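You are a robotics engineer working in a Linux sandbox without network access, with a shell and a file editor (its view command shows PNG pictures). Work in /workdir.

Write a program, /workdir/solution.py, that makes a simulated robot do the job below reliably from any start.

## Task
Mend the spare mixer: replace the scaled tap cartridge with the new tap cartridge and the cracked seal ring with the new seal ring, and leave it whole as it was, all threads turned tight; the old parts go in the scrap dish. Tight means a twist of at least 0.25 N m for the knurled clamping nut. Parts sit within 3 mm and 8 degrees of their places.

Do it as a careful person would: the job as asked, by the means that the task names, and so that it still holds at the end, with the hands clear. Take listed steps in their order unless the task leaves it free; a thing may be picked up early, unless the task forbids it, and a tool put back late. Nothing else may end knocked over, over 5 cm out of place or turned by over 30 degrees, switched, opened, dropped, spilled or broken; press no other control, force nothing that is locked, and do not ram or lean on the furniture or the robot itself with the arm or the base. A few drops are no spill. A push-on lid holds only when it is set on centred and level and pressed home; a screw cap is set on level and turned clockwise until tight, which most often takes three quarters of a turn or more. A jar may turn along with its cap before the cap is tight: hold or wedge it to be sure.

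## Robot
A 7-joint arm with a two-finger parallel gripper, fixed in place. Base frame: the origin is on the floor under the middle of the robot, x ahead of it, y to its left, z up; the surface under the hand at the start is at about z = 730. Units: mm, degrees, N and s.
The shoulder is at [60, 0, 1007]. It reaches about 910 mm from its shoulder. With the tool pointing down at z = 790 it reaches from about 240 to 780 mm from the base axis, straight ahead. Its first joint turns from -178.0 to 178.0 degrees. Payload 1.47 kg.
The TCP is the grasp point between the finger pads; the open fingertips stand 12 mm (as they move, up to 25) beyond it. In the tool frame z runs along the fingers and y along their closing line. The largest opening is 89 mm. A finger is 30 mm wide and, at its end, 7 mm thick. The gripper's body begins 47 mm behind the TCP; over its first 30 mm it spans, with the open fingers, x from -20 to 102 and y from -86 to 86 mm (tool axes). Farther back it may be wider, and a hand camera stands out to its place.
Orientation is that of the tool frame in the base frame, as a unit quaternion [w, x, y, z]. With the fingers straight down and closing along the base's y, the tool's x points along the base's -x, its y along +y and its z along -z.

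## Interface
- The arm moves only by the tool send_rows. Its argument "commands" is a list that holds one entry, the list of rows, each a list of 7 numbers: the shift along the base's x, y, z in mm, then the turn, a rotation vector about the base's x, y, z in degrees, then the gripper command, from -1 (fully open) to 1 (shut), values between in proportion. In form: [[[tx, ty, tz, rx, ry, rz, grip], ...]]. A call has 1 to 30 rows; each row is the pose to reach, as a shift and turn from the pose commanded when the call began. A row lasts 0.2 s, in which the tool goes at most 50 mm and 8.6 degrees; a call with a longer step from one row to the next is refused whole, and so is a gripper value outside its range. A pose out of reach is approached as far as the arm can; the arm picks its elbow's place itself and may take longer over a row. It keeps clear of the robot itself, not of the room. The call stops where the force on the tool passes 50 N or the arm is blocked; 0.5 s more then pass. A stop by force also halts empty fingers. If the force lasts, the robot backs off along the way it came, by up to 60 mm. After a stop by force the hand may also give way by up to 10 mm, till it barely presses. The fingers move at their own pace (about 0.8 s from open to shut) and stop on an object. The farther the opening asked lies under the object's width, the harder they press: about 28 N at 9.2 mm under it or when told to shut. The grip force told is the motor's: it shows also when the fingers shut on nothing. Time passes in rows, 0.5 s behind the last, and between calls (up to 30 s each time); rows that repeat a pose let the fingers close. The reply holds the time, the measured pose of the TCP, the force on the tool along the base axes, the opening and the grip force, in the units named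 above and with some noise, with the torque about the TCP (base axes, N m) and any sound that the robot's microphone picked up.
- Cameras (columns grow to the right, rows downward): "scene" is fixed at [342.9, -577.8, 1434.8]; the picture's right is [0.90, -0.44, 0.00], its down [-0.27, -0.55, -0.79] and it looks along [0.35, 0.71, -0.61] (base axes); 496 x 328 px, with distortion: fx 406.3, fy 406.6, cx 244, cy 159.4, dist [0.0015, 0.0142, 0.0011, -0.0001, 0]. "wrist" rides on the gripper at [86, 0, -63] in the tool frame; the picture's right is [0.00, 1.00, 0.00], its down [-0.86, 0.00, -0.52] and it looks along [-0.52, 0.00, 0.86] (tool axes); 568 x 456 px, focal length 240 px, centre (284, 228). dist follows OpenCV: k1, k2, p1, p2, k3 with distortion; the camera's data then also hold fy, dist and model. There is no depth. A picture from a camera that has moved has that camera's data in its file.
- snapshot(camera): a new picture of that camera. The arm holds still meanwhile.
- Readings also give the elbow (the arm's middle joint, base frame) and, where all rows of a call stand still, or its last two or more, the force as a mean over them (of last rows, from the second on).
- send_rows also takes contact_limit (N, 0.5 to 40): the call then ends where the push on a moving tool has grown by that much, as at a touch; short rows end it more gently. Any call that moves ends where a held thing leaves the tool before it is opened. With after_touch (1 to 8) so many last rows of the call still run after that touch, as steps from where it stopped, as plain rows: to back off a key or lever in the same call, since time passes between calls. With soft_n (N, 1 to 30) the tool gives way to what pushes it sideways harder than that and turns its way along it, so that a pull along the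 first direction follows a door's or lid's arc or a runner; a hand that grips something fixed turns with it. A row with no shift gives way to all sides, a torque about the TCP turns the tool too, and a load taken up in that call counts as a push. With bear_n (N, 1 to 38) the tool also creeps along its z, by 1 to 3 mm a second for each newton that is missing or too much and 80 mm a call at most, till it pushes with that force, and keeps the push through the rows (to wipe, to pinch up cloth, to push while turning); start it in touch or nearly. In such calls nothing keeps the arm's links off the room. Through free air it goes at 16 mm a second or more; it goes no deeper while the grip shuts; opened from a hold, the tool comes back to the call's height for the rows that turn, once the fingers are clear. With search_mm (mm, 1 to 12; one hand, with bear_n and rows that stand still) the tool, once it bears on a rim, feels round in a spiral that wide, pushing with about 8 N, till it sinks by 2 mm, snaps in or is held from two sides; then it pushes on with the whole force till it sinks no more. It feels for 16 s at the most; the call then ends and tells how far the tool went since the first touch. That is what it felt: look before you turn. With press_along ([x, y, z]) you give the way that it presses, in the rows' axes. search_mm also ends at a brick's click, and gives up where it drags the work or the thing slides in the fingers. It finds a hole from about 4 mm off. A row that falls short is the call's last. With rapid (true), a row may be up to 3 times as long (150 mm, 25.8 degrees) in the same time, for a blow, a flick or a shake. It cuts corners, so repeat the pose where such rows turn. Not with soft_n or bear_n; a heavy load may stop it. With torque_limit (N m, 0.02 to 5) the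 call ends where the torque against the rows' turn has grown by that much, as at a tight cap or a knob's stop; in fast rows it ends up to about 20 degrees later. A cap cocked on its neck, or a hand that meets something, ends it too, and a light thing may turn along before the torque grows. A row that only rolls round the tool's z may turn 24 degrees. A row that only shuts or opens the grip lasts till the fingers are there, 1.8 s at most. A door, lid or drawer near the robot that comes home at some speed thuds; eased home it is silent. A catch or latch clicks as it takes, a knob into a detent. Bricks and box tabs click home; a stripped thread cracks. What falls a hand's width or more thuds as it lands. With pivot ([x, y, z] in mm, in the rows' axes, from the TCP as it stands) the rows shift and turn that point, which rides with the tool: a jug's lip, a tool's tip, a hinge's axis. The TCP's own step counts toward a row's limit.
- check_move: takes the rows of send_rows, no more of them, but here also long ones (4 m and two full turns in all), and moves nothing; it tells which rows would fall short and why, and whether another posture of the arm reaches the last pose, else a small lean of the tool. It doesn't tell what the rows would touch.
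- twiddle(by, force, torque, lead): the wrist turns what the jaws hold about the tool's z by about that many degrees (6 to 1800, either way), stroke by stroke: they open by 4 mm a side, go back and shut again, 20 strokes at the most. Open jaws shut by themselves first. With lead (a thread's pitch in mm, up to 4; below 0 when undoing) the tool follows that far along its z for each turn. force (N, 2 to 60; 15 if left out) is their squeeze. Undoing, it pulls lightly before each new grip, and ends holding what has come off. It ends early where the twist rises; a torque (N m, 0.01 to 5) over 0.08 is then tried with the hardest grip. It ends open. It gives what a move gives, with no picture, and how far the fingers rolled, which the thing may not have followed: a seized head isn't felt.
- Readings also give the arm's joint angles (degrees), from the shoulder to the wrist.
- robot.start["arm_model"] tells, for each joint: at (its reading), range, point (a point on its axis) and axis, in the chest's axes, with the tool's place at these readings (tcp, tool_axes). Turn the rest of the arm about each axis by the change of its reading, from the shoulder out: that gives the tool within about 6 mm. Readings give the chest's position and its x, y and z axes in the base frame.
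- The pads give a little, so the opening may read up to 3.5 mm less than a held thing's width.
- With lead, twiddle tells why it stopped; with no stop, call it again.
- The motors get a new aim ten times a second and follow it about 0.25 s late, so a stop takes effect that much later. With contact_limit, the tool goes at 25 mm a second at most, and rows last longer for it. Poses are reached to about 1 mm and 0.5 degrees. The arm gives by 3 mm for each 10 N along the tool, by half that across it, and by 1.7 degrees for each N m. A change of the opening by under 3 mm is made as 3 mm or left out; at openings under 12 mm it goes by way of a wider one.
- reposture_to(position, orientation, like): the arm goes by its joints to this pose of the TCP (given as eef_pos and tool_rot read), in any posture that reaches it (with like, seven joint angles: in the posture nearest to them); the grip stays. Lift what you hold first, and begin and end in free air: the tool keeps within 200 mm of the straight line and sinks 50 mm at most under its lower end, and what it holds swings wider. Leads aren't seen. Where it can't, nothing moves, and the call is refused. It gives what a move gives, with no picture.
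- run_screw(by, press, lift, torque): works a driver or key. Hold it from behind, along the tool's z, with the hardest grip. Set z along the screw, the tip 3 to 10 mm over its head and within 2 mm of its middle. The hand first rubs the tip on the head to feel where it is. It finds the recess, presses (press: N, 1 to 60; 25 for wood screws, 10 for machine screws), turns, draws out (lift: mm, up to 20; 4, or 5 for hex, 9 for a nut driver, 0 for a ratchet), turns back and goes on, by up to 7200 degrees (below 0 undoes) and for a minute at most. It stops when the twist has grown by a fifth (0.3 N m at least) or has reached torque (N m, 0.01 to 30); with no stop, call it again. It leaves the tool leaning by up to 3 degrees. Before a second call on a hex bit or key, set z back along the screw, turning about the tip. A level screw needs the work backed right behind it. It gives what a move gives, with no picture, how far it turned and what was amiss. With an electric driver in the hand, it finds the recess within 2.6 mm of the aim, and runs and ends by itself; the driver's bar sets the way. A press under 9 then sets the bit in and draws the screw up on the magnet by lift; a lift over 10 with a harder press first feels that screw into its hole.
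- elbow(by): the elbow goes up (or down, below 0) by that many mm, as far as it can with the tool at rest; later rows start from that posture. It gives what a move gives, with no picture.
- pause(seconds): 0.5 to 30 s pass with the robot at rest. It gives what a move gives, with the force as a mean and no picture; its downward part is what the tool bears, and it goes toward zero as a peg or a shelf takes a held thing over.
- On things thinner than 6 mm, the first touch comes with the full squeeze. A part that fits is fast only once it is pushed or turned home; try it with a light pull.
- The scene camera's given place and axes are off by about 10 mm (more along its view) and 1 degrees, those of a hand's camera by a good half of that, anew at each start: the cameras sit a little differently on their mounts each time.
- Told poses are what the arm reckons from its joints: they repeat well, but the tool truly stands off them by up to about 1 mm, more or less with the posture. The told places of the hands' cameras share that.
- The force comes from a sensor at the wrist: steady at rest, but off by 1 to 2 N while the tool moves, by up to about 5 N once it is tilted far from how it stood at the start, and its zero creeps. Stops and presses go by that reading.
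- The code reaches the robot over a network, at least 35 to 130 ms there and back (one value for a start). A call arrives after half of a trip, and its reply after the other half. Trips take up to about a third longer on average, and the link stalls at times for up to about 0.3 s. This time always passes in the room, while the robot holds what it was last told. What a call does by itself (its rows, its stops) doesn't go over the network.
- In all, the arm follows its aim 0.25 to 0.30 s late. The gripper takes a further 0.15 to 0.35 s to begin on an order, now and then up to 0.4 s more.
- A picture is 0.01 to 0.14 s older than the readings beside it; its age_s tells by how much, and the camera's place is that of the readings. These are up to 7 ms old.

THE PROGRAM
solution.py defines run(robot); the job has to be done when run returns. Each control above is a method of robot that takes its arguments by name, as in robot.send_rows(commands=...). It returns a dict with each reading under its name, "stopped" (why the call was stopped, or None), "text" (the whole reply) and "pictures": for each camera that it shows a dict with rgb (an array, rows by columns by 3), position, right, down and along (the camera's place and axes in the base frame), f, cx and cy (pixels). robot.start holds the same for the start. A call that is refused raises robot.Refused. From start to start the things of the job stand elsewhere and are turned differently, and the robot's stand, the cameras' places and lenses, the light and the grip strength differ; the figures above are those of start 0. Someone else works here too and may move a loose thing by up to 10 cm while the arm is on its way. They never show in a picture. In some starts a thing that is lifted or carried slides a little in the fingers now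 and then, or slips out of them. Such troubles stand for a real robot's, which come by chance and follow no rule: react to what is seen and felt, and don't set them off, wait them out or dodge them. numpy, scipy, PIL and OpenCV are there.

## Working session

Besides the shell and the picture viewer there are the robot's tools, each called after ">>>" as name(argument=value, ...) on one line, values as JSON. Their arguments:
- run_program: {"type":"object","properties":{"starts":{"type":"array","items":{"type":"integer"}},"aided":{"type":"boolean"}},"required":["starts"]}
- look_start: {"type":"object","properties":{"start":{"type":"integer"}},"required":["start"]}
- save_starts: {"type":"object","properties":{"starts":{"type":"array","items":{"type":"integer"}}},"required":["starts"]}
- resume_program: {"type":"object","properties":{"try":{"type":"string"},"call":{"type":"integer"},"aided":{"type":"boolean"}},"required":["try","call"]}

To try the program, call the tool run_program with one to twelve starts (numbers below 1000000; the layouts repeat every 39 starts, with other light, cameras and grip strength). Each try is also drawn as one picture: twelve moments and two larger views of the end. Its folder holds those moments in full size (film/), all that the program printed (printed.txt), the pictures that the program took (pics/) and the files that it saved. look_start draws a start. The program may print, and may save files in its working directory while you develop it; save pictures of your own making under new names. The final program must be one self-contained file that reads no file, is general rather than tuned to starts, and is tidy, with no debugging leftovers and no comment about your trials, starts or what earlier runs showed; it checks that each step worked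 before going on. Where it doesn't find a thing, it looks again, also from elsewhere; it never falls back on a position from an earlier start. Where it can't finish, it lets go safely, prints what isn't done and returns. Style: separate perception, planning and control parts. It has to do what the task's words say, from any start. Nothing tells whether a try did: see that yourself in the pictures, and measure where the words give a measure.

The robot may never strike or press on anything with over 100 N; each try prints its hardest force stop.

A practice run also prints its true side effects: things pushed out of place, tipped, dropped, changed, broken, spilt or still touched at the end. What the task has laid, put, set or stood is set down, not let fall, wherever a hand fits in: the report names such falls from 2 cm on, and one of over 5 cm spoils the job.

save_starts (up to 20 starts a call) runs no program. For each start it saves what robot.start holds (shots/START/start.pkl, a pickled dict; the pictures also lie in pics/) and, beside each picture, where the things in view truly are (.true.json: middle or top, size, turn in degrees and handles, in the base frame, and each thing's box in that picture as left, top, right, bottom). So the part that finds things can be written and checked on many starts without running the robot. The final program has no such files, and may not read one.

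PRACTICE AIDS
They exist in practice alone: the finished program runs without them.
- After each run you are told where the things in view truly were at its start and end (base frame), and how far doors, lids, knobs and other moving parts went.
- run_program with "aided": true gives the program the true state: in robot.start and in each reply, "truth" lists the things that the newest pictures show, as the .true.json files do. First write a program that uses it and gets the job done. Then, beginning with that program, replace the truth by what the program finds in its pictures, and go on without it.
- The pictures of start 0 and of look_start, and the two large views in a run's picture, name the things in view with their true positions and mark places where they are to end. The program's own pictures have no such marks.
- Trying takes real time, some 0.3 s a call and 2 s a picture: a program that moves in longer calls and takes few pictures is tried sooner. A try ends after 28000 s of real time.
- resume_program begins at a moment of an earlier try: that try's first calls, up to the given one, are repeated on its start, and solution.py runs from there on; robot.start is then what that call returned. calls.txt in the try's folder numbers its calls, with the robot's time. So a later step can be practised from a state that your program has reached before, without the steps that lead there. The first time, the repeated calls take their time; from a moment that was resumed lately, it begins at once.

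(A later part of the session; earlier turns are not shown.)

```bash
cd /workdir && cat src/3_perception.py
```

```text
# =====================================================================================
# Perception
# =====================================================================================

ON_TABLE = (4, 4, 0, 0, 0, 5)
ON_AXIS = (0.7, 0.7, 3, 0.5, 0.5, 4)
ANYHOW = (2, 2, 2, 4, 4, 4)
IN_HAND = (1, 0.2, 1, 0.2, 3, 2)
LIKELY, SURE, PLAIN = 0.2, 0.25, 0.4

Sighting = namedtuple("Sighting", "pose score")


def ramp(values, low, high):
    return ((values - low) / (high - low)).clip(0, 1)


def slopes_of(image):
    smooth = cv2.GaussianBlur(image, (0, 0), 0.8)
    return [np.atleast_3d(cv2.Sobel(smooth, cv2.CV_32F, *order, scale=0.125))
            for order in ((1, 0), (0, 1))]


def bearing_of(across, down, faint):
    """The edges' direction as a doubled angle, of length one where they are far from faint."""
    peak = cv2.dilate((across ** 2 + down ** 2).sum(axis=2), np.ones((3, 3), np.uint8))
    double = np.dstack([(across ** 2 - down ** 2).sum(axis=2), 2 * (across * down).sum(axis=2)])
    return double / (peak + faint ** 2)[..., None]


def read_at(image, pixels):
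    """The picture's values at an array of pixels, interpolated."""
    flat = pixels.reshape(-1, 2)
    padded = np.zeros(((len(flat) // 1024 + 1) * 1024, 2), np.float32)
    padded[:len(flat)] = flat
    values = cv2.remap(image, padded.reshape(-1, 1024, 2), None, cv2.INTER_LINEAR)
    return values.reshape(len(padded), -1)[:len(flat)].reshape(pixels.shape[:-1] + image.shape[2:])


class View:
    """A picture with its camera's pose, prepared for finding edges and colours."""

    def __init__(self, picture, camera, hand, table_colour):
        """The hand lists the shapes, with their poses, that come along with the camera."""
        self.camera, self.hand = camera, hand
        self.focal, self.centre = picture["f"], np.array([picture["cx"], picture["cy"]])
        rgb = np.asarray(picture["rgb"]).astype(np.float32)
        self.size = np.array(rgb.shape[1::-1])
        scaled = rgb / np.float32(table_colour * np.median(rgb.mean(axis=2)) / table_colour.mean())
        red, green, blue = cv2.split(scaled)
        self.slopes = slopes_of(cv2.merge([(red + green + blue) / 3, 0.9 * (blue - red),
                                           0.9 * (green - (red + blue) / 2)]))
        energy = sum(slope ** 2 for slope in self.slopes).sum(axis=2)
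        self.faint = 3.0 * float(np.sqrt(np.percentile(energy, 30)))
        red, green, blue = cv2.split(np.log(cv2.GaussianBlur(scaled, (0, 0), 0.7) + 0.07))
        self.light, self.blueness, self.redness = (red + green + blue) / 3, blue - red, red - green
        self.fields = {}

    @property
    def eye(self):
        return self.camera[:3, 3]

    def project(self, points):
        local = (points - self.eye) @ self.camera[:3, :3]
        return self.centre + self.focal * local[..., :2] / np.maximum(local[..., 2:], 1.0)

    def shows(self, points, margin=4):
        pixels = self.project(points)
        ahead = (points - self.eye) @ self.camera[:3, 2] > 20
        return ahead & ((pixels > margin) & (pixels < self.size - 1 - margin)).all(axis=-1)

    def on_plane(self, pixels, z):
        """The points at this height that the pixels show."""
        rays = np.c_[(pixels - self.centre) / self.focal, np.ones(len(pixels))] @ self.camera[:3, :3].T
        return self.eye + rays * (z - self.eye[2]) / np.minimum(rays[:, 2:], -1e-3)

    def pixel_size(self, point):
        return np.linalg.norm(point - self.eye) / self.focal

    def paint(self, colour):
        """How much each pixel looks like this colour, from 0 to 1; shadows do not count."""
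        if colour not in self.fields:
            self.fields[colour] = self.measure(colour)
        return self.fields[colour]

    def measure(self, colour):
        if colour == "blue":
            return ramp(self.blueness, 0.3, 0.6)
        if colour == "red":
            return ramp(self.redness, 0.4, 0.75)
        if colour == "brass":
            return ramp(-self.blueness, 0.25, 0.55) * (1 - self.paint("red"))
        if colour == "grey":
            return ramp(cv2.GaussianBlur(self.blueness, (0, 0), 1.0), 0.05, 0.13)
        if colour == "dark":
            surround = cv2.morphologyEx(self.light, cv2.MORPH_CLOSE, np.ones((25, 25), np.uint8))
            return ramp(surround - self.light, 0.2, 0.7) * (1 - self.paint("blue"))
        if colour == "plain":
            return np.maximum(self.paint("grey"), self.paint("dark")) * (1 - self.paint("blue"))
        tint = [cv2.GaussianBlur(part, (0, 0), 2.0) for part in (self.blueness, self.redness)]
        return 1 - ramp(np.hypot(*tint), 0.06, 0.11)

    def spots(self, colour, z, others):
        """The points at this height that show the colour, but for those behind the others."""
        points = self.on_plane(2 * np.argwhere(self.paint(colour)[::2, ::2] > 0.5)[:, ::-1], z)
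        points = points[np.hypot(points[:, 0], points[:, 1]) < 1200]
        return points[~hidden_by([*self.hand, *others], points, self.eye)]

    def outline(self, shape, pose, others, spacing=3.0):
        """A shape's edge points in this picture (in the shape's frame) and their normals."""
        step = spacing * self.pixel_size(pose[:3, 3])
        nearby = [other for other in self.hand if other[0] is not shape]
        points, tangents = visible_edges(shape, pose, self.eye, step, [*nearby, *others])
        shown = self.shows(apply(pose, points))
        points, tangents = points[shown], tangents[shown]
        along = unit(self.project(apply(pose, points + 0.2 * tangents))
                     - self.project(apply(pose, points)))
        return points, along[:, ::-1] * (1, -1)

    def agreement(self, pixels, normals, blur):
        """How well the picture's edges run as the given ones do, from -1 to 1 for each pixel."""
        if blur not in self.fields:
            field = bearing_of(*self.slopes, self.faint)
            self.fields[blur] = cv2.GaussianBlur(field, (0, 0), blur).astype(np.float32)
        double = np.c_[normals[:, 0] ** 2 - normals[:, 1] ** 2, 2 * normals[:, 0] * normals[:, 1]]
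        return (read_at(self.fields[blur], pixels) * double).sum(axis=-1)

    def nearest_edges(self, pixels, normals, reach):
        """How far along each normal the likeliest edge lies, and how sure that edge is."""
        offsets = np.arange(-reach - 0.5, reach + 0.51, 0.5)
        spots = pixels[:, None] + offsets[:, None] * normals[:, None]
        side = normals[:, None, ::-1] * (1, -1)
        slope = sum(read_at(part, spots + aside * side) * normals[:, None, axis, None]
                    for axis, part in enumerate(self.slopes) for aside in (-1.0, 0.0, 1.0))
        strength = np.linalg.norm(slope, axis=2) / 3
        before, here, after = strength[:, :-2], strength[:, 1:-1], strength[:, 2:]
        merit = np.sqrt(here) * np.exp(-0.5 * (offsets[1:-1] / reach) ** 2)
        merit *= (here >= before) & (here > after)
        best = np.arange(len(pixels)), merit.argmax(axis=1)
        before, here, after = before[best], here[best], after[best]
        fine = 0.25 * (after - before) / np.maximum(2 * here - before - after, 1e-9)
        sure = here ** 2 / (here ** 2 + self.faint ** 2) * (merit[best] > 0)
        return offsets[1:-1][best[1]] + fine.clip(-0.5, 0.5), sure


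class Camera:
    """The hand's camera: makes views of its pictures and learns how it sits on the hand."""

    def __init__(self, picture, tool):
        """It starts from a picture in which the table lies under the hand."""
        told = shift(np.asarray(picture["position"]))
        axes = np.column_stack([picture[axis] for axis in ("right", "down", "along")])
        told[:3, :3] = Rotation.from_matrix(axes).as_matrix()
        self.mount = self.told_mount = inverse(tool) @ told
        rgb = np.asarray(picture["rgb"])
        rows, columns = rgb.shape[:2]
        patch = rgb[rows // 4:rows // 2, columns // 3:2 * columns // 3]
        self.table_colour = np.median(cv2.blur(patch.astype(np.float32), (5, 5)), axis=(0, 1))

    def view(self, picture, tool, opening, load=()):
        hand = [(blind_shape(opening), tool),
                *((thing.shape, tool @ hold) for thing, hold in load)]
        return View(picture, tool @ self.mount, hand, self.table_colour)

    def calibrate(self, shape, guess, views):
        """Fit a fixed shape and the camera's mount at once, and give the shape's pose."""
        pose, correction = fit(shape, guess, views, (8, 8, 0, 0, 0, 4), (), guess, (8, 8, 8, 1, 1, 1))
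        self.mount = self.mount @ correction
        return pose


def grid(reach, step):
    """Level shifts that cover a square."""
    steps = spread_over(-reach, reach, step)
    return np.array([(x, y, 0.0) for x in steps for y in steps])


def best_slide(view, pixels, normals, reach):
    """The shift of an outline, within so many pixels, that lays it best on the picture's edges."""
    slides = grid(reach, 1.0)[:, :2]
    score = view.agreement(pixels + slides[:, None], normals, 1.2).mean(axis=1)
    return slides[(score * (1 - 0.15 * (slides ** 2).sum(axis=1) / reach ** 2)).argmax()]


def nudged(pose, change):
    return pose @ shift(change[:3]) @ turn(change[3:])


def fit(shape, guess, views, spread, others, frame, mount=None):
    """Lay a shape's edges on the pictures, and give its pose and a correction of the cameras.

    Spread is how far the guess may be off along and about the axes of the frame.  With such a
    spread for the mount, the views' cameras are corrected as well.
    """
    prior = 1.0 / np.maximum(np.r_[spread, np.zeros(6) if mount is None else mount], 1e-5) ** 2
    cameras = [view.camera for view in views]
    state, pose = np.zeros(12), guess
    for stage, reach in enumerate((4.0, 3.0, 2.5, 2.0, 1.5)):
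        sliding = mount is not None and stage == 0
        matches = []
        for view in views:
            points, normals = view.outline(shape, pose, others)
            if len(points) >= 6:
                pixels = view.project(apply(pose, points))
                pixels += best_slide(view, pixels, normals, 16) if sliding else 0
                offsets, sure = view.nearest_edges(pixels, normals, reach)
                matches.append((view, points, normals, (pixels * normals).sum(axis=1) + offsets, sure))
        if not matches:
            break
        for width in (30.0, 4.0, 2.0) if sliding else (0.6 * reach,) * 3:
            rows, misses, weights = (np.concatenate(part) for part in zip(
                *(linearise(nudged(frame, state[:6]), pose, *match) for match in matches)))
            weights = weights / (1 + (misses / width) ** 2) ** 2
            normal = rows.T @ (rows * weights[:, None])
            state -= np.linalg.solve(normal + np.diag(prior), rows.T @ (weights * misses) + prior * state)
            pose = nudged(frame, state[:6]) @ inverse(frame) @ guess
            if mount is not None:
                for view, camera in zip(views, cameras):
                    view.camera = nudged(camera, state[6:])
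    return pose, nudged(np.eye(4), state[6:])


def linearise(frame, pose, view, points, normals, targets, sure):
    """How far the edge points miss their edges, and how that changes with shape and camera."""
    world = apply(pose, points)
    local = apply(inverse(view.camera), world)
    pull = np.c_[normals, -(normals * local[:, :2]).sum(axis=1) / local[:, 2]] * view.focal / local[:, 2:]
    framed = pull @ view.camera[:3, :3].T @ frame[:3, :3]
    rows = np.c_[framed, np.radians(np.cross(apply(inverse(frame), world), framed)),
                 -pull, -np.radians(np.cross(local, pull))]
    return rows, (view.project(world) * normals).sum(axis=1) - targets, sure


def filling(thing, pose, views, others, shifts=np.zeros((1, 3))):
    """How much of the thing's face shows its colour, for each of the shifts."""
    total, count = np.full(len(shifts), 0.5), 1
    for view in views if len(thing.face) else ():
        points = apply(pose, thing.face)
        points = points[view.shows(points) & ~hidden_by([(thing.shape, pose), *view.hand, *others], points, view.eye)]
        total += read_at(view.paint(thing.colour), view.project(points + shifts[:, None])).sum(axis=1)
        count += len(points)
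    return total / count


def likeness(thing, pose, views, others, shifts=np.zeros((1, 3)), blur=0.5, spacing=3.0):
    """How well the pictures show the thing at this pose, for each of the shifts: 1 at best."""
    total, count = np.zeros(len(shifts)), 0
    for view in views:
        points, normals = view.outline(thing.shape, pose, others, spacing)
        pixels = view.project(apply(pose, points) + shifts[:, None])
        total += view.agreement(pixels, normals, blur).sum(axis=1)
        count += len(points)
    return total / (count + 50 / spacing) * ramp(filling(thing, pose, views, others, shifts), 0.1, 0.5)


def fitted_poses(thing, guesses, shifts, spread, views, others, axes=np.eye(4)):
    """Slide each guess to where it is likeliest and fit the best few; give their likenesses and poses."""
    slid, fitted = [], []
    for guess in guesses:
        scores = likeness(thing, guess, views, others, shifts, 1.2, max(4.0, thing.radius / 20))
        slid.append(Sighting(shift(shifts[scores.argmax()]) @ guess, scores.max()))
    for guess, _ in sorted(slid, key=lambda seen: -seen.score)[:5]:
        frame = shift(apply(guess, thing.centre) - axes[:3, 3]) @ axes
        pose, _ = fit(thing.shape, guess, views, spread, others, frame)
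        fitted.append(Sighting(pose, likeness(thing, pose, views, others)[0]))
    return fitted


def best_of(sightings):
    return max(sightings, key=lambda seen: seen.score, default=Sighting(None, -1.0))


def poses_on_table(thing, guesses, reach, views, world):
    """Sightings of a thing that lies within this reach of one of the guesses."""
    size = min((view.pixel_size(guess[:3, 3]) for view in views for guess in guesses), default=1.0)
    shifts = grid(reach, max(1.5 * size, reach / 20))
    return [seen for seen in fitted_poses(thing, guesses, shifts, ON_TABLE, views, world.around(thing))
            if thing is world.card or world.has_room(thing, seen.pose)]


def patches(points, size):
    """The middles of the largest clusters among points on the table."""
    cell = 5.0
    edges = np.arange(-1200, 1201, cell)
    counts = np.histogram2d(points[:, 0], points[:, 1], (edges, edges))[0]
    density = cv2.GaussianBlur(counts, (0, 0), 0.6 * size / cell)
    peaks = np.argwhere((density == cv2.dilate(density, np.ones((5, 5), np.uint8))) & (density > 0.01))
    peaks = peaks[np.argsort(-density[tuple(peaks.T)])][:8]
    return [np.r_[edges[peak] + cell / 2, TABLE] for peak in peaks]


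def in_sight(thing, pose, views, others):
    """The largest share of a thing at this pose that a picture has in full sight."""
    points = apply(pose, thing.skin[::3])
    return max(np.mean(view.shows(points) & ~hidden_by([*view.hand, *others], points, view.eye)) for view in views)


def search_table(thing, views, world):
    """The best sighting of a thing wherever the pictures show its colour; it most likely stands upright."""
    others, size = world.around(thing), min(thing.radius, 55)
    spots = np.vstack([view.spots(thing.colour, TABLE + min(thing.centre[2], 25), others) for view in views])
    places = [(*place[:2], TABLE if thing is world.dish else world.floor_at(place))
              for place in patches(spots[world.within_table(spots) > 10], size)]
    sightings = []
    for rest in (thing.standing, *thing.tumbled):
        poses = [upright(*place, yaw) @ rest for place in places for yaw in thing.yaws(rest)]
        for pose, score in poses_on_table(thing, poses, size, views, world):
            odds = ramp(in_sight(thing, pose, views, others), 0.2, 0.6) * (1.0 if rest is thing.standing else 0.9)
            sightings.append(Sighting(pose, score * odds))
    return best_of(sightings)


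def locate(thing, views, world):
    """A sighting of a loose thing: where it is thought to be, or else anywhere; None if it does not show."""
    near = best_of([])
    if thing.pose is not None and not world.on_mixer(thing):
        guesses = [turned_about(thing.pose, thing.middle, (0, 0, yaw))
                   for yaw in thing.yaws(thing.pose) if abs(yaw) <= 40]
        near = best_of(poses_on_table(thing, guesses, 8, views, world))
    far = near if near.score >= PLAIN else search_table(thing, views, world)
    if far.score >= max(SURE, near.score + 0.08):
        return far
    return near if near.score >= LIKELY else None


def showing_through(part, pose, views, things):
    """How well the pictures show those edges of the things that the part would hide at this pose."""
    scores = [np.zeros(20)]
    for view, thing in itertools.product(views, things):
        others = [(other.shape, other.pose) for other in things if other is not thing]
        points, normals = view.outline(thing.shape, thing.pose, others)
        points = apply(thing.pose, points)
        behind = hidden_by([(part.shape, pose)], points, view.eye)
        scores.append(view.agreement(view.project(points[behind]), normals[behind], 0.5))
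    return max(0.0, float(np.concatenate(scores).mean()))


def pose_on_mixer(part, yaw, views, world):
    """The best sighting of a part that rests somehow on top of the mixer, turned by about this yaw."""
    middle = world.seat(part)[:3, 3] + part.centre[2] * UP
    leans = [0 * UP] + [tilt * level(way) for tilt in (12, 24, 36) for way in range(0, 360, 30)]
    guesses = [shift(middle) @ turn(lean) @ upright(0, 0, -part.centre[2], yaw + more)
               for lean in leans for more in ((0,) if part.round else (-20, 0, 20))]
    aside = np.arange(-9, 9.1, 1.5)
    shifts = lattice(aside, aside, np.arange(0, max(168 - part.seat, 25), 1.5))
    stack = [thing for thing in world.stack() if thing is not part]
    return best_of(Sighting(pose, score - 0.5 * showing_through(part, pose, views, stack))
                   for pose, score in fitted_poses(part, guesses, shifts, ANYHOW, views, world.around(part)))


def held_pose(part, tool, hold, view, others):
    """A sighting of a held part: as it was taken, unless it has plainly slid in the fingers."""
    guesses = [tool @ turned_about(hold, (0, 0, 15), (0, tilt, 0)) for tilt in range(-30, 31, 5)]
    shifts = grid(12, 0.8)[:, (0, 2, 1)] @ tool[:3, :3].T
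    slid = best_of(fitted_poses(part, guesses, shifts, IN_HAND, [view], others, tool))
    kept = likeness(part, tool @ hold, [view], others, grid(0.7, 0.7) @ view.camera[:3, :3].T).max()
    return slid if slid.score > max(SURE, kept + 0.12) else Sighting(tool @ hold, kept)


def search_card(views, world):
    """Look for the card, which faces the robot from somewhere behind the mixer."""
    mixer = world.mixer.pose[:3, 3]
    ahead = upright(*mixer, heading(mixer))
    poses = [ahead @ upright(130, aside, 0, yaw) for aside in (-200, 0, 200) for yaw in range(-45, 46, 4)]
    return best_of(poses_on_table(world.card, poses, 110, views, world))


def table_rim(views):
    """The table's outline, as the lines of the hull round what is seen of it."""
    corners = []
    for view in views:
        bare = cv2.erode((view.paint("table") > 0.5).astype(np.uint8), np.ones((5, 5), np.uint8))
        outlines = cv2.findContours(bare, cv2.RETR_EXTERNAL, cv2.CHAIN_APPROX_NONE)[0]
        if outlines:
            corners.append(view.on_plane(max(outlines, key=cv2.contourArea)[:, 0], TABLE)[:, :2])
    return ConvexHull(np.vstack(corners)).equations


def rib_contrast(pose, view, others):
    """How plainly a blue cartridge's pale rib shows where this pose has it; None if that side is not seen."""
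    rib, contrasts = heading(-pose[:3, 1]), []
    for yaw in range(-9, 10, 3) if abs(wrap(rib - heading(view.eye - pose[:3, 3]))) < 47 else ():
        points = np.array([pose[:3, 3] + radius * level(rib + yaw + aside) + UP * z
                           for aside, radius in ((-20, 17.3), (0, 19.0), (20, 17.3)) for z in (29, 32, 35, 37)])
        if not view.shows(points).all() or hidden_by([*view.hand, *others], points, view.eye).any():
            return None
        one, middle, other = read_at(view.blueness, view.project(points)).reshape(3, -1).mean(axis=1)
        contrasts.append(min(one, other) - middle)
    return max(contrasts, default=None)


def ring_is_seated(mixer, views):
    """Whether the top of the mixer's brass neck shows all round, and something else right under it."""
    bare, covered = [], []
    for view in views:
        towards = heading(view.eye - mixer.pose[:3, 3])
        upper, lower = (view.project(np.array([[mixer.pose[:3, 3] + 20 * level(towards + aside) + UP * z
                                                for z in heights] for aside in range(-45, 46, 15)]))
                        for heights in ((113.5, 115, 116.5), (104, 105.5, 107)))
        darker = ramp(read_at(view.light, upper).mean(axis=1) - read_at(view.light, lower).mean(axis=1), 0.25, 0.6)
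        bare.append(read_at(view.paint("brass"), upper).mean())
        covered.append(np.maximum(darker, 1 - read_at(view.paint("brass"), lower).mean(axis=1)).mean())
    return min(bare) > 0.8 and min(covered) > 0.6


def evenness(ring, pose, views, others, shifts):
    """How nearly a ring would be of one colour at this pose, for each of the shifts: 1 at best."""
    skin = apply(pose, circles((22, 0), (23.6, 2), (23.6, 6), (22, 8), (20.4, 2), (20.4, 6)))
    spreads = []
    for view in views:
        points = skin[view.shows(skin) & ~hidden_by([(ring.shape, pose), *view.hand, *others], skin, view.eye)]
        if len(points):
            pixels = view.project(points + shifts[:, None])
            colours = np.stack([read_at(part, pixels) for part in (view.light, view.blueness, view.redness)], -1)
            offsets = (colours - np.median(colours, axis=1, keepdims=True)) * (1, 2, 2)
            spreads.append(np.linalg.norm(offsets, axis=2).clip(0, 0.7).mean(axis=1))
    return np.exp(-2 * np.mean(spreads, axis=0)) if spreads else 0.0


def ring_on(cartridge, ring, perches, expected, views, others):
    """The best sighting of a ring on one of its perches; it may be expected to hang in some direction."""
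    aside = (-1.5, -0.5, 0.5, 1.5)
    shifts, best = lattice(aside, aside, (-2, -1, 0, 1, 2)), (-np.inf, None)
    for perch in perches:
        for direction in range(0, 360, 10) if perch.aside else (0,):
            pose = perched(cartridge, direction, perch)
            scores = likeness(ring, pose, views, others, shifts)
            merits = scores * evenness(ring, pose, views, others, shifts) * perch.odds
            if expected is not None and perch.tilt:
                merits *= 0.9 + 0.1 * np.cos(np.radians(direction - expected))
            if merits.max() > best[0]:
                best = merits.max(), Sighting(shift(shifts[merits.argmax()]) @ pose, scores[merits.argmax()])
    return best[1]
```

```bash
cd /workdir && cat src/4_planning.py src/5_control.py
```

```text
# =====================================================================================
# Planning
# =====================================================================================

DOWN = np.diag([-1.0, 1.0, -1.0, 1.0])
UPPER_ARM, FOREARM, FOREARM_CRANK, WRIST_OFFSET, TOOL_LENGTH = 297.7, 351.2, 12.7, 76.0, 247.0
ROOMY = 15.0
CRUISE_HEIGHT = 80.0
RING_DEPTH, RING_DROP = 8.0, 6.0

Posture = namedtuple("Posture", "wrist stretch bend roll")


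def posture(tool):
    """How the arm stands at a tool pose with its elbow up: the wrist's place, bend and roll."""
    along = tool[:3, 2]
    flange = tool[:3, 3] - TOOL_LENGTH * along - SHOULDER_AT
    outward = forearm = level(heading(flange))
    for _ in range(6):
        aside = unit(forearm - along * (forearm @ along))
        wrist = flange - WRIST_OFFSET * aside
        stretch = float(np.linalg.norm(wrist))
        cosine = (FOREARM ** 2 + stretch ** 2 - UPPER_ARM ** 2) / (2 * FOREARM * stretch)
        slope = np.arcsin(wrist[2] / stretch) - np.arccos(min(cosine, 1.0)) - np.radians(FOREARM_CRANK)
        forearm = level(heading(wrist)) * np.cos(slope) + UP * np.sin(slope)
    bend = np.degrees(np.arccos(np.clip(forearm @ along, -1, 1))) if aside @ outward > 0 else 0.0
    return Posture(wrist + SHOULDER_AT, stretch, bend, heading((aside @ tool[:3, 0], -aside @ tool[:3, 1])))


def reachable(tool, slack=0.0):
    """Whether the arm takes this pose well inside its limits; slack 1 uses up the margins."""
    arm = posture(tool)
    return (200 < arm.stretch < 638 + 7 * slack and arm.bend > 22 - 10 * slack
            and abs(arm.roll) < 150 + 30 * slack)


def pulled_in(tool):
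    """The pose moved towards the robot as far as its reach needs."""
    for _ in range(60):
        if posture(tool).stretch < 637:
            break
        tool = shift(-5 * level(heading(tool[:3, 3] - SHOULDER_AT))) @ tool
    return tool


def lean_and_yaw(tool):
    """A tool's turn as a lean (a level rotation vector) after a yaw from pointing straight down."""
    along = tool[:3, 2]
    lean = unit(np.cross(along, UP)) * np.degrees(np.arccos(np.clip(-along[2], -1, 1)))
    return lean, heading(-(turn(-lean) @ tool)[:3, 0])


def lean_of(tool):
    return 180 - tilt_of(tool)


def line(start, end, roll=None, step=25.0, turning=8.0):
    """The poses of a straight move; given the wrist's roll, it turns the way that the wrist can."""
    (lean, yaw), (last_lean, last_yaw) = lean_and_yaw(start), lean_and_yaw(end)
    swing = wrap(heading(end[:3, 3] - SHOULDER_AT) - heading(start[:3, 3] - SHOULDER_AT))
    natural = 0.0 if roll is None else roll - posture(end).roll + swing
    twist = natural + wrap(last_yaw - yaw - natural)
    count = max(apart(start, end) / step, (abs(twist) + np.linalg.norm(last_lean - lean)) / turning, 1)
    return [shift(start[:3, 3] + share * (end - start)[:3, 3]) @ turn(lean + share * (last_lean - lean))
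            @ turn(0, 0, yaw + share * twist) @ DOWN
            for share in np.linspace(0, 1, int(np.ceil(count)) + 1)[1:]]


def hand_points(opening, load=()):
    """Points all over the hand and its load, each a thing with its pose in the hand."""
    return np.vstack([skin_of(finger_shape(opening), 8), skin_of(palm_shape(opening) + camera_shape(), 15),
                      *(apply(hold, thing.skin) for thing, hold in load)])


def clearance(tools, hand, things):
    """For each tool pose, the room between the things and the hand or the wrist."""
    points = np.vstack([apply(tool, hand) for tool in tools])
    wrists = np.array([posture(tool).wrist for tool in tools])
    return np.minimum(gaps(points, things, 25).reshape(len(tools), -1).min(axis=1),
                      gaps(wrists, things, 90) - 65)


def lowest(tool, hand):
    return float(apply(tool, hand)[:, 2].min())


def raised(tool, z):
    return pulled_in(shift(0, 0, max(z - tool[2, 3], 0)) @ tool)


def way_out(tool, hand, things):
    """The pose, near this one, from which the hand can go straight up; None if it is shut in."""
    need = min(ROOMY, clearance([tool], hand, things)[0]) - 2
    shifts = [0 * UP, -50 * tool[:3, 2], -100 * tool[:3, 2] if lean_of(tool) > 5 else 0 * UP,
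              *(3 * UP + reach * level(angle) for reach in (20, 50, 100) for angle in range(0, 360, 30))]
    best = None, min(need, 2.0)
    for vector in shifts:
        free = shift(vector) @ tool
        path = line(tool, free, step=10) + line(free, raised(free, TABLE + 260), step=15)
        room = clearance(path, hand, things).min()
        if room > best[1] and reachable(free, 1.0):
            if room >= need:
                return free
            best = free, room
    return best[0]


def route(start, roll, goal, hand, things):
    """The legs of a move that keeps clear of the things: straight if short, else up and over."""
    ends = clearance([start, goal], hand, things)
    direct = line(start, goal, roll, 10)
    if (np.linalg.norm((goal - start)[:2, 3]) < 30 and all(reachable(tool, 1.0) for tool in direct)
            and clearance(direct, hand, things).min() >= min(ROOMY, *ends) - 2
            and min(lowest(tool, hand) for tool in direct) > min(lowest(start, hand), lowest(goal, hand)) - 1):
        return [line(start, goal, roll)]
    out, back = way_out(start, hand, things), way_out(goal, hand, things)
    if out is not None and back is not None:
        for z in np.arange(min(out[2, 3], back[2, 3]), TABLE + 450, 20):
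            high, far = raised(out, z), raised(back, z)
            cruise = [high] + line(high, far, roll, 15)
            if (min(lowest(tool, hand) for tool in cruise) >= TABLE + CRUISE_HEIGHT
                    and all(reachable(tool, 1.0) for tool in cruise[1:])
                    and clearance(cruise, hand, things).min() >= ROOMY - 2):
                legs = [(start, out), (out, high), (high, far, roll), (far, back, None, 14), (back, goal, None, 14)]
                return [line(*leg) for leg in legs if not np.allclose(leg[0], leg[1], atol=1e-3)]
    raise Trouble("there is no free way for the hand")


def high_lookout(bearing, roll):
    """A pose close to the robot and high over the table, with the wrist at this roll."""
    return shift(380 * level(bearing) + UP * (TABLE + 370)) @ turn(0, 0, bearing - roll - 180) @ DOWN


def low_lookout(tool, hand, things):
    """The pose on the way out from this one where the hand is just above all loose things."""
    out = way_out(tool, hand, things)
    if out is None:
        raise Trouble("there is no free way for the hand")
    return raised(out, out[2, 3] + TABLE + CRUISE_HEIGHT - lowest(out, hand))


def over_stack(tool, load, world):
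    """The pose straight over this one at which the load is clear of the mixer."""
    top = max(thing.points[:, 2].max() for thing in world.stack())
    return shift(0, 0, max(0.0, top + 16 - min(lowest(tool @ hold, thing.skin) for thing, hold in load))) @ tool


def hunting_grounds(thing, world):
    """Where to look for a missing thing: places, each with a distance and bearings to look from."""
    mixer = world.mixer.pose[:3, 3]
    if thing.last_place is not None:
        for bearing in (-70, 70):
            yield np.r_[thing.last_place[:2], TABLE + 20], 250, (bearing,)
    places = mixer + grid(400, 200)
    reach = np.linalg.norm((places - SHOULDER_AT)[:, :2], axis=1)
    places = places[(reach > 300) & (reach < 760) & (world.within_table(places) > 90)]
    for place in sorted(places, key=lambda place: np.linalg.norm(place - mixer)):
        yield place, 280, (-80, 80)


def viewpoint(points, distance, mount, hand, things, cost):
    """The tool pose with the least cost from which the camera sees the points, about so far off."""
    target, options = points.mean(axis=0), []
    others = [(thing.shape, thing.pose) for thing in things]
    for yaw in range(0, 360, 15):
        tool = turn(0, 0, yaw) @ DOWN
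        tool = pulled_in(shift(target - apply(tool @ mount, (0, 0, distance))) @ tool)
        for _ in range(12):
            if clearance([tool], hand, things)[0] >= ROOMY:
                break
            tool = raised(tool, tool[2, 3] + 20)
        camera = tool @ mount
        local = apply(inverse(camera), points)
        seen = (np.abs(local[:, :2]) < local[:, 2:] * (1.05, 0.85)).all(axis=1)
        seen &= ~hidden_by([(blind_shape(89), tool), *others], points, camera[:3, 3])
        if reachable(tool):
            options.append((cost(tool, camera[:3, 3] - target) + 300 * (1 - seen.mean()), yaw, tool))
    if not options:
        raise Trouble("there is no place to look from")
    return min(options)[2]


def hand_on(grip, spin, pitch=0.0):
    """The tool's pose in the frame of a part that it holds."""
    pinch, inset = (grip.tips, 0.0) if pitch == 0 else (grip.pinch, min(grip.pinch - 2.5, 9.0))
    return (turn(0, 0, spin) @ shift(0, grip.aside, pinch) @ turn(0, pitch, 0) @ DOWN
            @ shift(0, 0, inset - fingertip(grip.width)))


def unspun(holding, part):
    """The tool's pose in the frame of a part; a round part's frame is turned to the hand."""
    return turn(0, 0, 90 - heading(holding[:3, 1])) @ holding if part.round else holding


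def hold_of(part, grip, tool):
    """The part's pose in the hand once the fingers have drawn it to their middle."""
    hold = inverse(unspun(inverse(part.pose) @ tool, part))
    return shift(0, -grip.aside - apply(hold, (0, 0, grip.pinch))[1], 0) @ hold


def kept_off_floor(tool, grip, floor):
    """The pose moved so that a leaning finger's lower corner stays off the floor."""
    fingers = skin_of(finger_shape(grip.width), 30)
    if lowest(tool, fingers) < floor + grip.floor:
        tool = tool @ shift(np.sign(tool[2, 0]) * min(13.0, lean_of(tool) / 3), 0, 0)
    return shift(0, 0, max(0.0, floor + grip.floor - lowest(tool, fingers))) @ tool


def backed_off(tool, part, grip):
    """The pose along the tool's axis at which the fingertips are clear of the part."""
    nearest = apply(inverse(tool), part.points)[:, 2].min()
    return tool @ shift(0, 0, min(0.0, nearest - fingertip(grip.opening) - 14))


def strain(tool, room):
    """A cost for a tool pose: little room, lean, a wrist rolled far, and an arm near its limits."""
    return (2 * max(0.0, 14 - room) + 10 * max(0.0, 4 - room) + 0.4 * lean_of(tool)
            + (posture(tool).roll / 60) ** 2 + 25 * (not reachable(tool)))


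def grasps(part, grip, pitches, world):
    """The tool poses that can take the part as it lies, each with its cost, best first."""
    fixed = world.on_mixer(part)
    floor = world.floor_at(part.middle)
    things = world.known(*world.stack()) if fixed else world.known(part)
    hand, options = hand_points(grip.opening), []
    for spin, pitch in itertools.product(grip.spins, pitches):
        ideal = part.pose @ hand_on(grip, spin, pitch)
        if lean_of(ideal) > 66 or abs(ideal[2, 1]) > 0.35:
            continue
        tool = kept_off_floor(ideal, grip, floor)
        entry = backed_off(tool, part, grip)
        if (tool[2, 3] - ideal[2, 3] < 8 and lowest(tool, hand) > floor - 1
                and reachable(tool, 0.6) and reachable(entry, 0.8)):
            room = room_for(line(entry, tool, step=20) + [entry], hand, things, world)
            if room > 1.5:
                options.append((strain(tool, room) + 200 * abs(tool[2, 1]), tool))
    return sorted(options, key=lambda option: option[0])


def room_for(tools, hand, things, world):
    """The least clearance at these poses, where the dish's floor counts as a floor."""
    lift = shift(0, 0, 0 if world.within_dish(tools[0][:3, 3]) < -20 else 6)
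    return clearance([lift @ tool for tool in tools], hand, things).min()


def transfer(part, goals, world):
    """The best way to take the part and bring it to one of the goals, which come with their costs.

    Gives the grip and the tool pose that takes it, or None.
    """
    best, fitting = (np.inf, None), any(pose[2, 3] > TABLE + 80 for _, pose in goals)
    for rank, grip in enumerate(part.grips if tilt_of(part.pose) < 30 else part.grips[:1]):
        for cost, tool in grasps(part, grip, grip.fitting if fitting else grip.moving, world)[:60]:
            cost += 15 * rank
            if cost < best[0]:
                holding = unspun(inverse(part.pose) @ tool, part)
                extra, goal = best_goal(part, grip, holding, goals, world, best[0] - cost)
                if goal is not None:
                    best = cost + extra - 1, (grip, tool)
    return best[1]


def best_goal(part, grip, holding, goals, world, limit=np.inf):
    """Of the goals, the one that is best reached with the tool so posed in the part's frame."""
    hand, best, tried = hand_points(grip.opening), (limit, None), 0
    for cost, goal in goals:
        tool = goal @ holding
        if cost >= best[0] or tried > 40:
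            break
        if (lean_of(tool) < 66 and cost + strain(tool, ROOMY) < best[0] and reachable(tool, 0.3)
                and reachable(shift(0, 0, 45) @ tool, 0.6)
                and lowest(tool, hand) > world.floor_at(goal[:3, 3]) - 1):
            tried += 1
            things = world.known(part, *(world.stack() if goal[2, 3] > TABLE + 80 else ()))
            room = room_for([tool, tool @ shift(0, 0, -30)], hand, things, world)
            if room > 4 and cost + strain(tool, room) < best[0]:
                best = cost + strain(tool, room), goal
    return best


def free_spots(part, world, rest):
    """Poses for the part on the open table, each with its cost, best first."""
    mixer = world.mixer.pose[:3, 3]
    places = mixer + grid(400, 25)
    reach = np.linalg.norm((places - SHOULDER_AT)[:, :2], axis=1)
    things = world.known(part)
    room = np.minimum(gaps(places + 20 * UP, things, 120), gaps(places + 100 * UP, things, 120))
    costs = 0.1 * np.linalg.norm(places - mixer, axis=1) + 0.4 * (100 - room).clip(0)
    usable = np.flatnonzero((reach > 330) & (reach < 660) & (room > 65) & (world.within_table(places) > 90))
    options = []
    for index in usable[np.argsort(costs[usable])][:25]:
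        for yaw in range(0, 360, 30):
            pose = upright(*places[index], yaw) @ rest
            options.append((costs[index] + 0.5 * (70 - gaps(apply(pose, part.skin[::5]), things, 70).min()), pose))
    return sorted(options, key=lambda option: option[0])


def dish_spots(part, world, rest):
    """Poses for the part in the dish, each with its cost, best first."""
    options, things = [], world.known(part, world.dish)
    for x, y, yaw in itertools.product(range(-45, 46, 15), range(-24, 25, 12), range(0, 360, 30)):
        pose = world.dish.pose @ upright(x, y, DISH_FLOOR, yaw) @ rest
        points = apply(pose, part.skin[::3])
        inside, room = world.within_dish(points).min(), gaps(points, things, 60).min()
        if inside > 6 and room > 5:
            options.append((0.4 * (40 - min(inside, 40)) + 0.3 * (60 - room), pose))
    return sorted(options, key=lambda option: option[0])


def turned_round(pose):
    """A round part's goal in all its turns."""
    return [(0.0, pose @ turn(0, 0, yaw)) for yaw in range(0, 360, 15)]


def levelling(ring, cartridge, bottom, things, margin):
    """How to take a hanging ring from outside, level it and lower it round its cartridge.

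    Gives the cost and the tool's poses: to come in, to take it, and on the way down to the height
    of its underside at the bottom; or None if that leaves less room than the margin.
    """
    ring = ring @ turn(180, 0, 0) @ shift(0, 0, -8) if ring[2, 2] < 0 else ring
    middle, tilt, axis = apply(ring, (0, 0, 4)), tilt_of(ring), apply(cartridge, (0, -0.7, 0))
    direction = heading(ring[:3, 2]) if tilt > 10 else heading(middle - axis)
    squared = turn(unit(np.cross(UP, ring[:3, 2])) * tilt) @ turn(0, 0, direction)
    clear = max(middle[2] + 2.5, axis[2] + SHOULDER + 6) if tilt > 10 or middle[2] > axis[2] + SHOULDER else middle[2] + 3
    flat = turn(0, 0, direction)
    stations = [shift(middle) @ squared, shift(middle + 2.5 * UP) @ squared, shift(*middle[:2], clear) @ flat,
                shift(*axis[:2], clear) @ flat, shift(*axis[:2], bottom + 4) @ flat]
    hand, options = hand_points(ROUND_GRIP.opening), []
    ways = [(spin, 1) for spin in (within(15) if tilt > 10 else ALL_ROUND)]
    for spin, pitch in ways + list(itertools.product((0, 180), (0, 0.5))):
        holding = (turn(0, -pitch * tilt, 0) @ turn(0, 0, spin) @ DOWN
                   @ shift(0, 0, RING_DEPTH - fingertip(ROUND_GRIP.width)))
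        tools = [station @ holding for station in stations]
        tools.insert(0, tools[0] @ shift(0, 0, -45))
        if all(reachable(tool, 1 - margin / 6) for tool in tools):
            room = clearance(tools[:-1] + [shift(0, 0, 10) @ tools[-1]], hand, things).min()
            if room > margin:
                options.append((strain(tools[1], room) + strain(tools[-1], room) + 3 * pitch
                                + 6 * (tilt > 10 and spin % 180 > 0), len(options), tools))
    return (min(options)[0], min(options)[2]) if options else None


def unhooking_spots(cartridge, rider, world):
    """Where to stand a cartridge so that the ring that rides on it can be led down; best first."""
    options, things = [], world.known()
    for extra, spots in ((0, dish_spots(cartridge, world, cartridge.standing)[:120]),
                         (80, free_spots(cartridge, world, cartridge.standing)[:48])):
        for cost, pose in spots:
            plans = list(itertools.takewhile(bool, (
                levelling(pose @ turn(0, 0, swing) @ rider, pose, pose[2, 3] + RING_DROP, things, 6)
                for swing in (-12, 12))))
            if len(plans) == 2:
                options.append((extra + cost + max(plan[0] for plan in plans), pose))
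    return sorted(options, key=lambda option: option[0])


def hooking_spots(cartridge, world):
    """Where on a fitted cartridge's shoulder a ring can be laid by its wall; best first.

    The ring lies to one side, which leaves room for the finger that is inside it.
    """
    options, things = [], world.known(cartridge, world.new_ring)
    for side in (0, 90, 180):
        pose = cartridge.pose @ turn(0, 0, side - 90) @ shift(0, 7.3, SHOULDER)
        plan = levelling(perched(cartridge.pose, heading(pose[:3, 1])), cartridge.pose,
                         world.seat(world.new_ring)[2, 3], things, 6)
        if plan:
            options.append((plan[0], pose))
    return sorted(options, key=lambda option: option[0])


# =====================================================================================
# Control
# =====================================================================================

class Lost(Trouble):
    """The part left the fingers."""


class Arm:
    """The arm and its gripper, moved by poses.  The aim is the pose that was last commanded."""

    ROWS = 30
    WIDEST = 89.0

    def __init__(self, robot):
        self.robot, self.sounds = robot, []
        self.note(robot.start)
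        self.aim, self.grip = self.tool, -1.0

    def note(self, reply):
        self.tool = shift(np.array(reply["eef_pos"], float))
        self.tool[:3, :3] = Rotation.from_quat(np.roll(reply["tool_rot"], -1)).as_matrix()
        self.width, self.joints = reply["width"], reply["joint angles"]
        self.force = np.array(reply["contact_force"], float)
        self.text, self.stopped = reply["text"], reply["stopped"] or ""
        self.sounds += re.findall(r"\b(snap|pop)\b", self.text)

    @property
    def roll(self):
        return self.joints[6]

    def is_at(self, pose, near=1.1):
        return is_near(self.tool, pose, near, near)

    def call(self, control, **arguments):
        try:
            self.note(getattr(self.robot, control)(**arguments))
        except self.robot.Refused as refusal:
            raise Trouble(f"the robot refused a move: {refusal}") from refusal

    def pause(self):
        self.call("pause", seconds=1.0)

    def picture(self):
        return self.robot.snapshot(camera="wrist")["pictures"]["wrist"]

    def send(self, rows, **options):
        """Run rows of a shift and a turn, and tell whether they ran to their end."""
        rows = np.array(rows, float)
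        self.call("send_rows", commands=[[[*row, self.grip] for row in rows.tolist()]], **options)
        whole = not (self.stopped or "out of reach" in self.text or "bear_n" in options)
        if whole:
            self.aim = shift(self.aim[:3, 3] + rows[-1, :3]) @ turn(rows[-1, 3:]) @ shift(-self.aim[:3, 3]) @ self.aim
        elif "row's line" in self.stopped and np.abs(rows[:, 3:]).max() < 0.01:
            along = unit(rows[-1, :3])
            self.aim = shift(along * (along @ (self.tool - self.aim)[:3, 3])) @ self.aim
        else:
            self.aim = self.tool
        if "left the tool" in self.stopped:
            raise Lost("the part slipped out of the fingers")
        return whole

    def move(self, poses, **options):
        """Go through the poses, and tell whether the last was reached without a stop."""
        while poses:
            rows = [np.r_[(pose - self.aim)[:3, 3], turn_between(self.aim, pose)] for pose in poses[:self.ROWS]]
            rows = list(itertools.takewhile(lambda row: np.linalg.norm(row[3:]) < 160, rows))
            if not self.send(rows, **options):
                return False
            poses = poses[len(rows):]
        return True

    def follow(self, legs):
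        """Go along legs through free air, slowing down at their ends."""
        whole = self.move([pose for leg in legs for pose in leg + 2 * leg[-1:]])
        if "force" in self.stopped or "blocked" in self.stopped:
            raise Trouble("the hand met something on its way")
        if not self.is_at(self.aim):
            self.aim = self.tool
        return whole

    def feel(self, goal, limit, step=1.5):
        """Go straight to the goal but stop at a touch, and tell whether the way was free."""
        return self.move(line(self.aim, goal, step=step), contact_limit=limit)

    def lift(self, height, step=5.0):
        return self.move(line(self.aim, shift(0, 0, height) @ self.aim, step=step))

    def open(self, width):
        grip = float(np.clip(1 - 2 * width / self.WIDEST, -1, 1))
        if grip != self.grip:
            self.grip = grip
            self.send(np.zeros((2, 6)))

    def shut(self):
        self.open(0)

    def spin(self, angle, rise=0.0, step=20.0, **options):
        """Roll an upright tool, anticlockwise from above, and tell whether it went all the way."""
        shares = np.linspace(0, 1, min(self.ROWS, int(abs(angle) / step) + 1) + 1)[1:]
        return self.send([(0, 0, share * rise, 0, 0, share * angle) for share in shares], **options)

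    def search(self, force, width):
        """Bear down on a rim and feel round for the hole."""
        self.send(np.zeros((3, 6)), bear_n=force, search_mm=width, press_along=[0, 0, -1])

    def raise_elbow(self):
        if abs(self.joints[2]) > 25:
            self.call("elbow", by=200)
            self.aim = self.aim if self.is_at(self.aim) else self.tool
```

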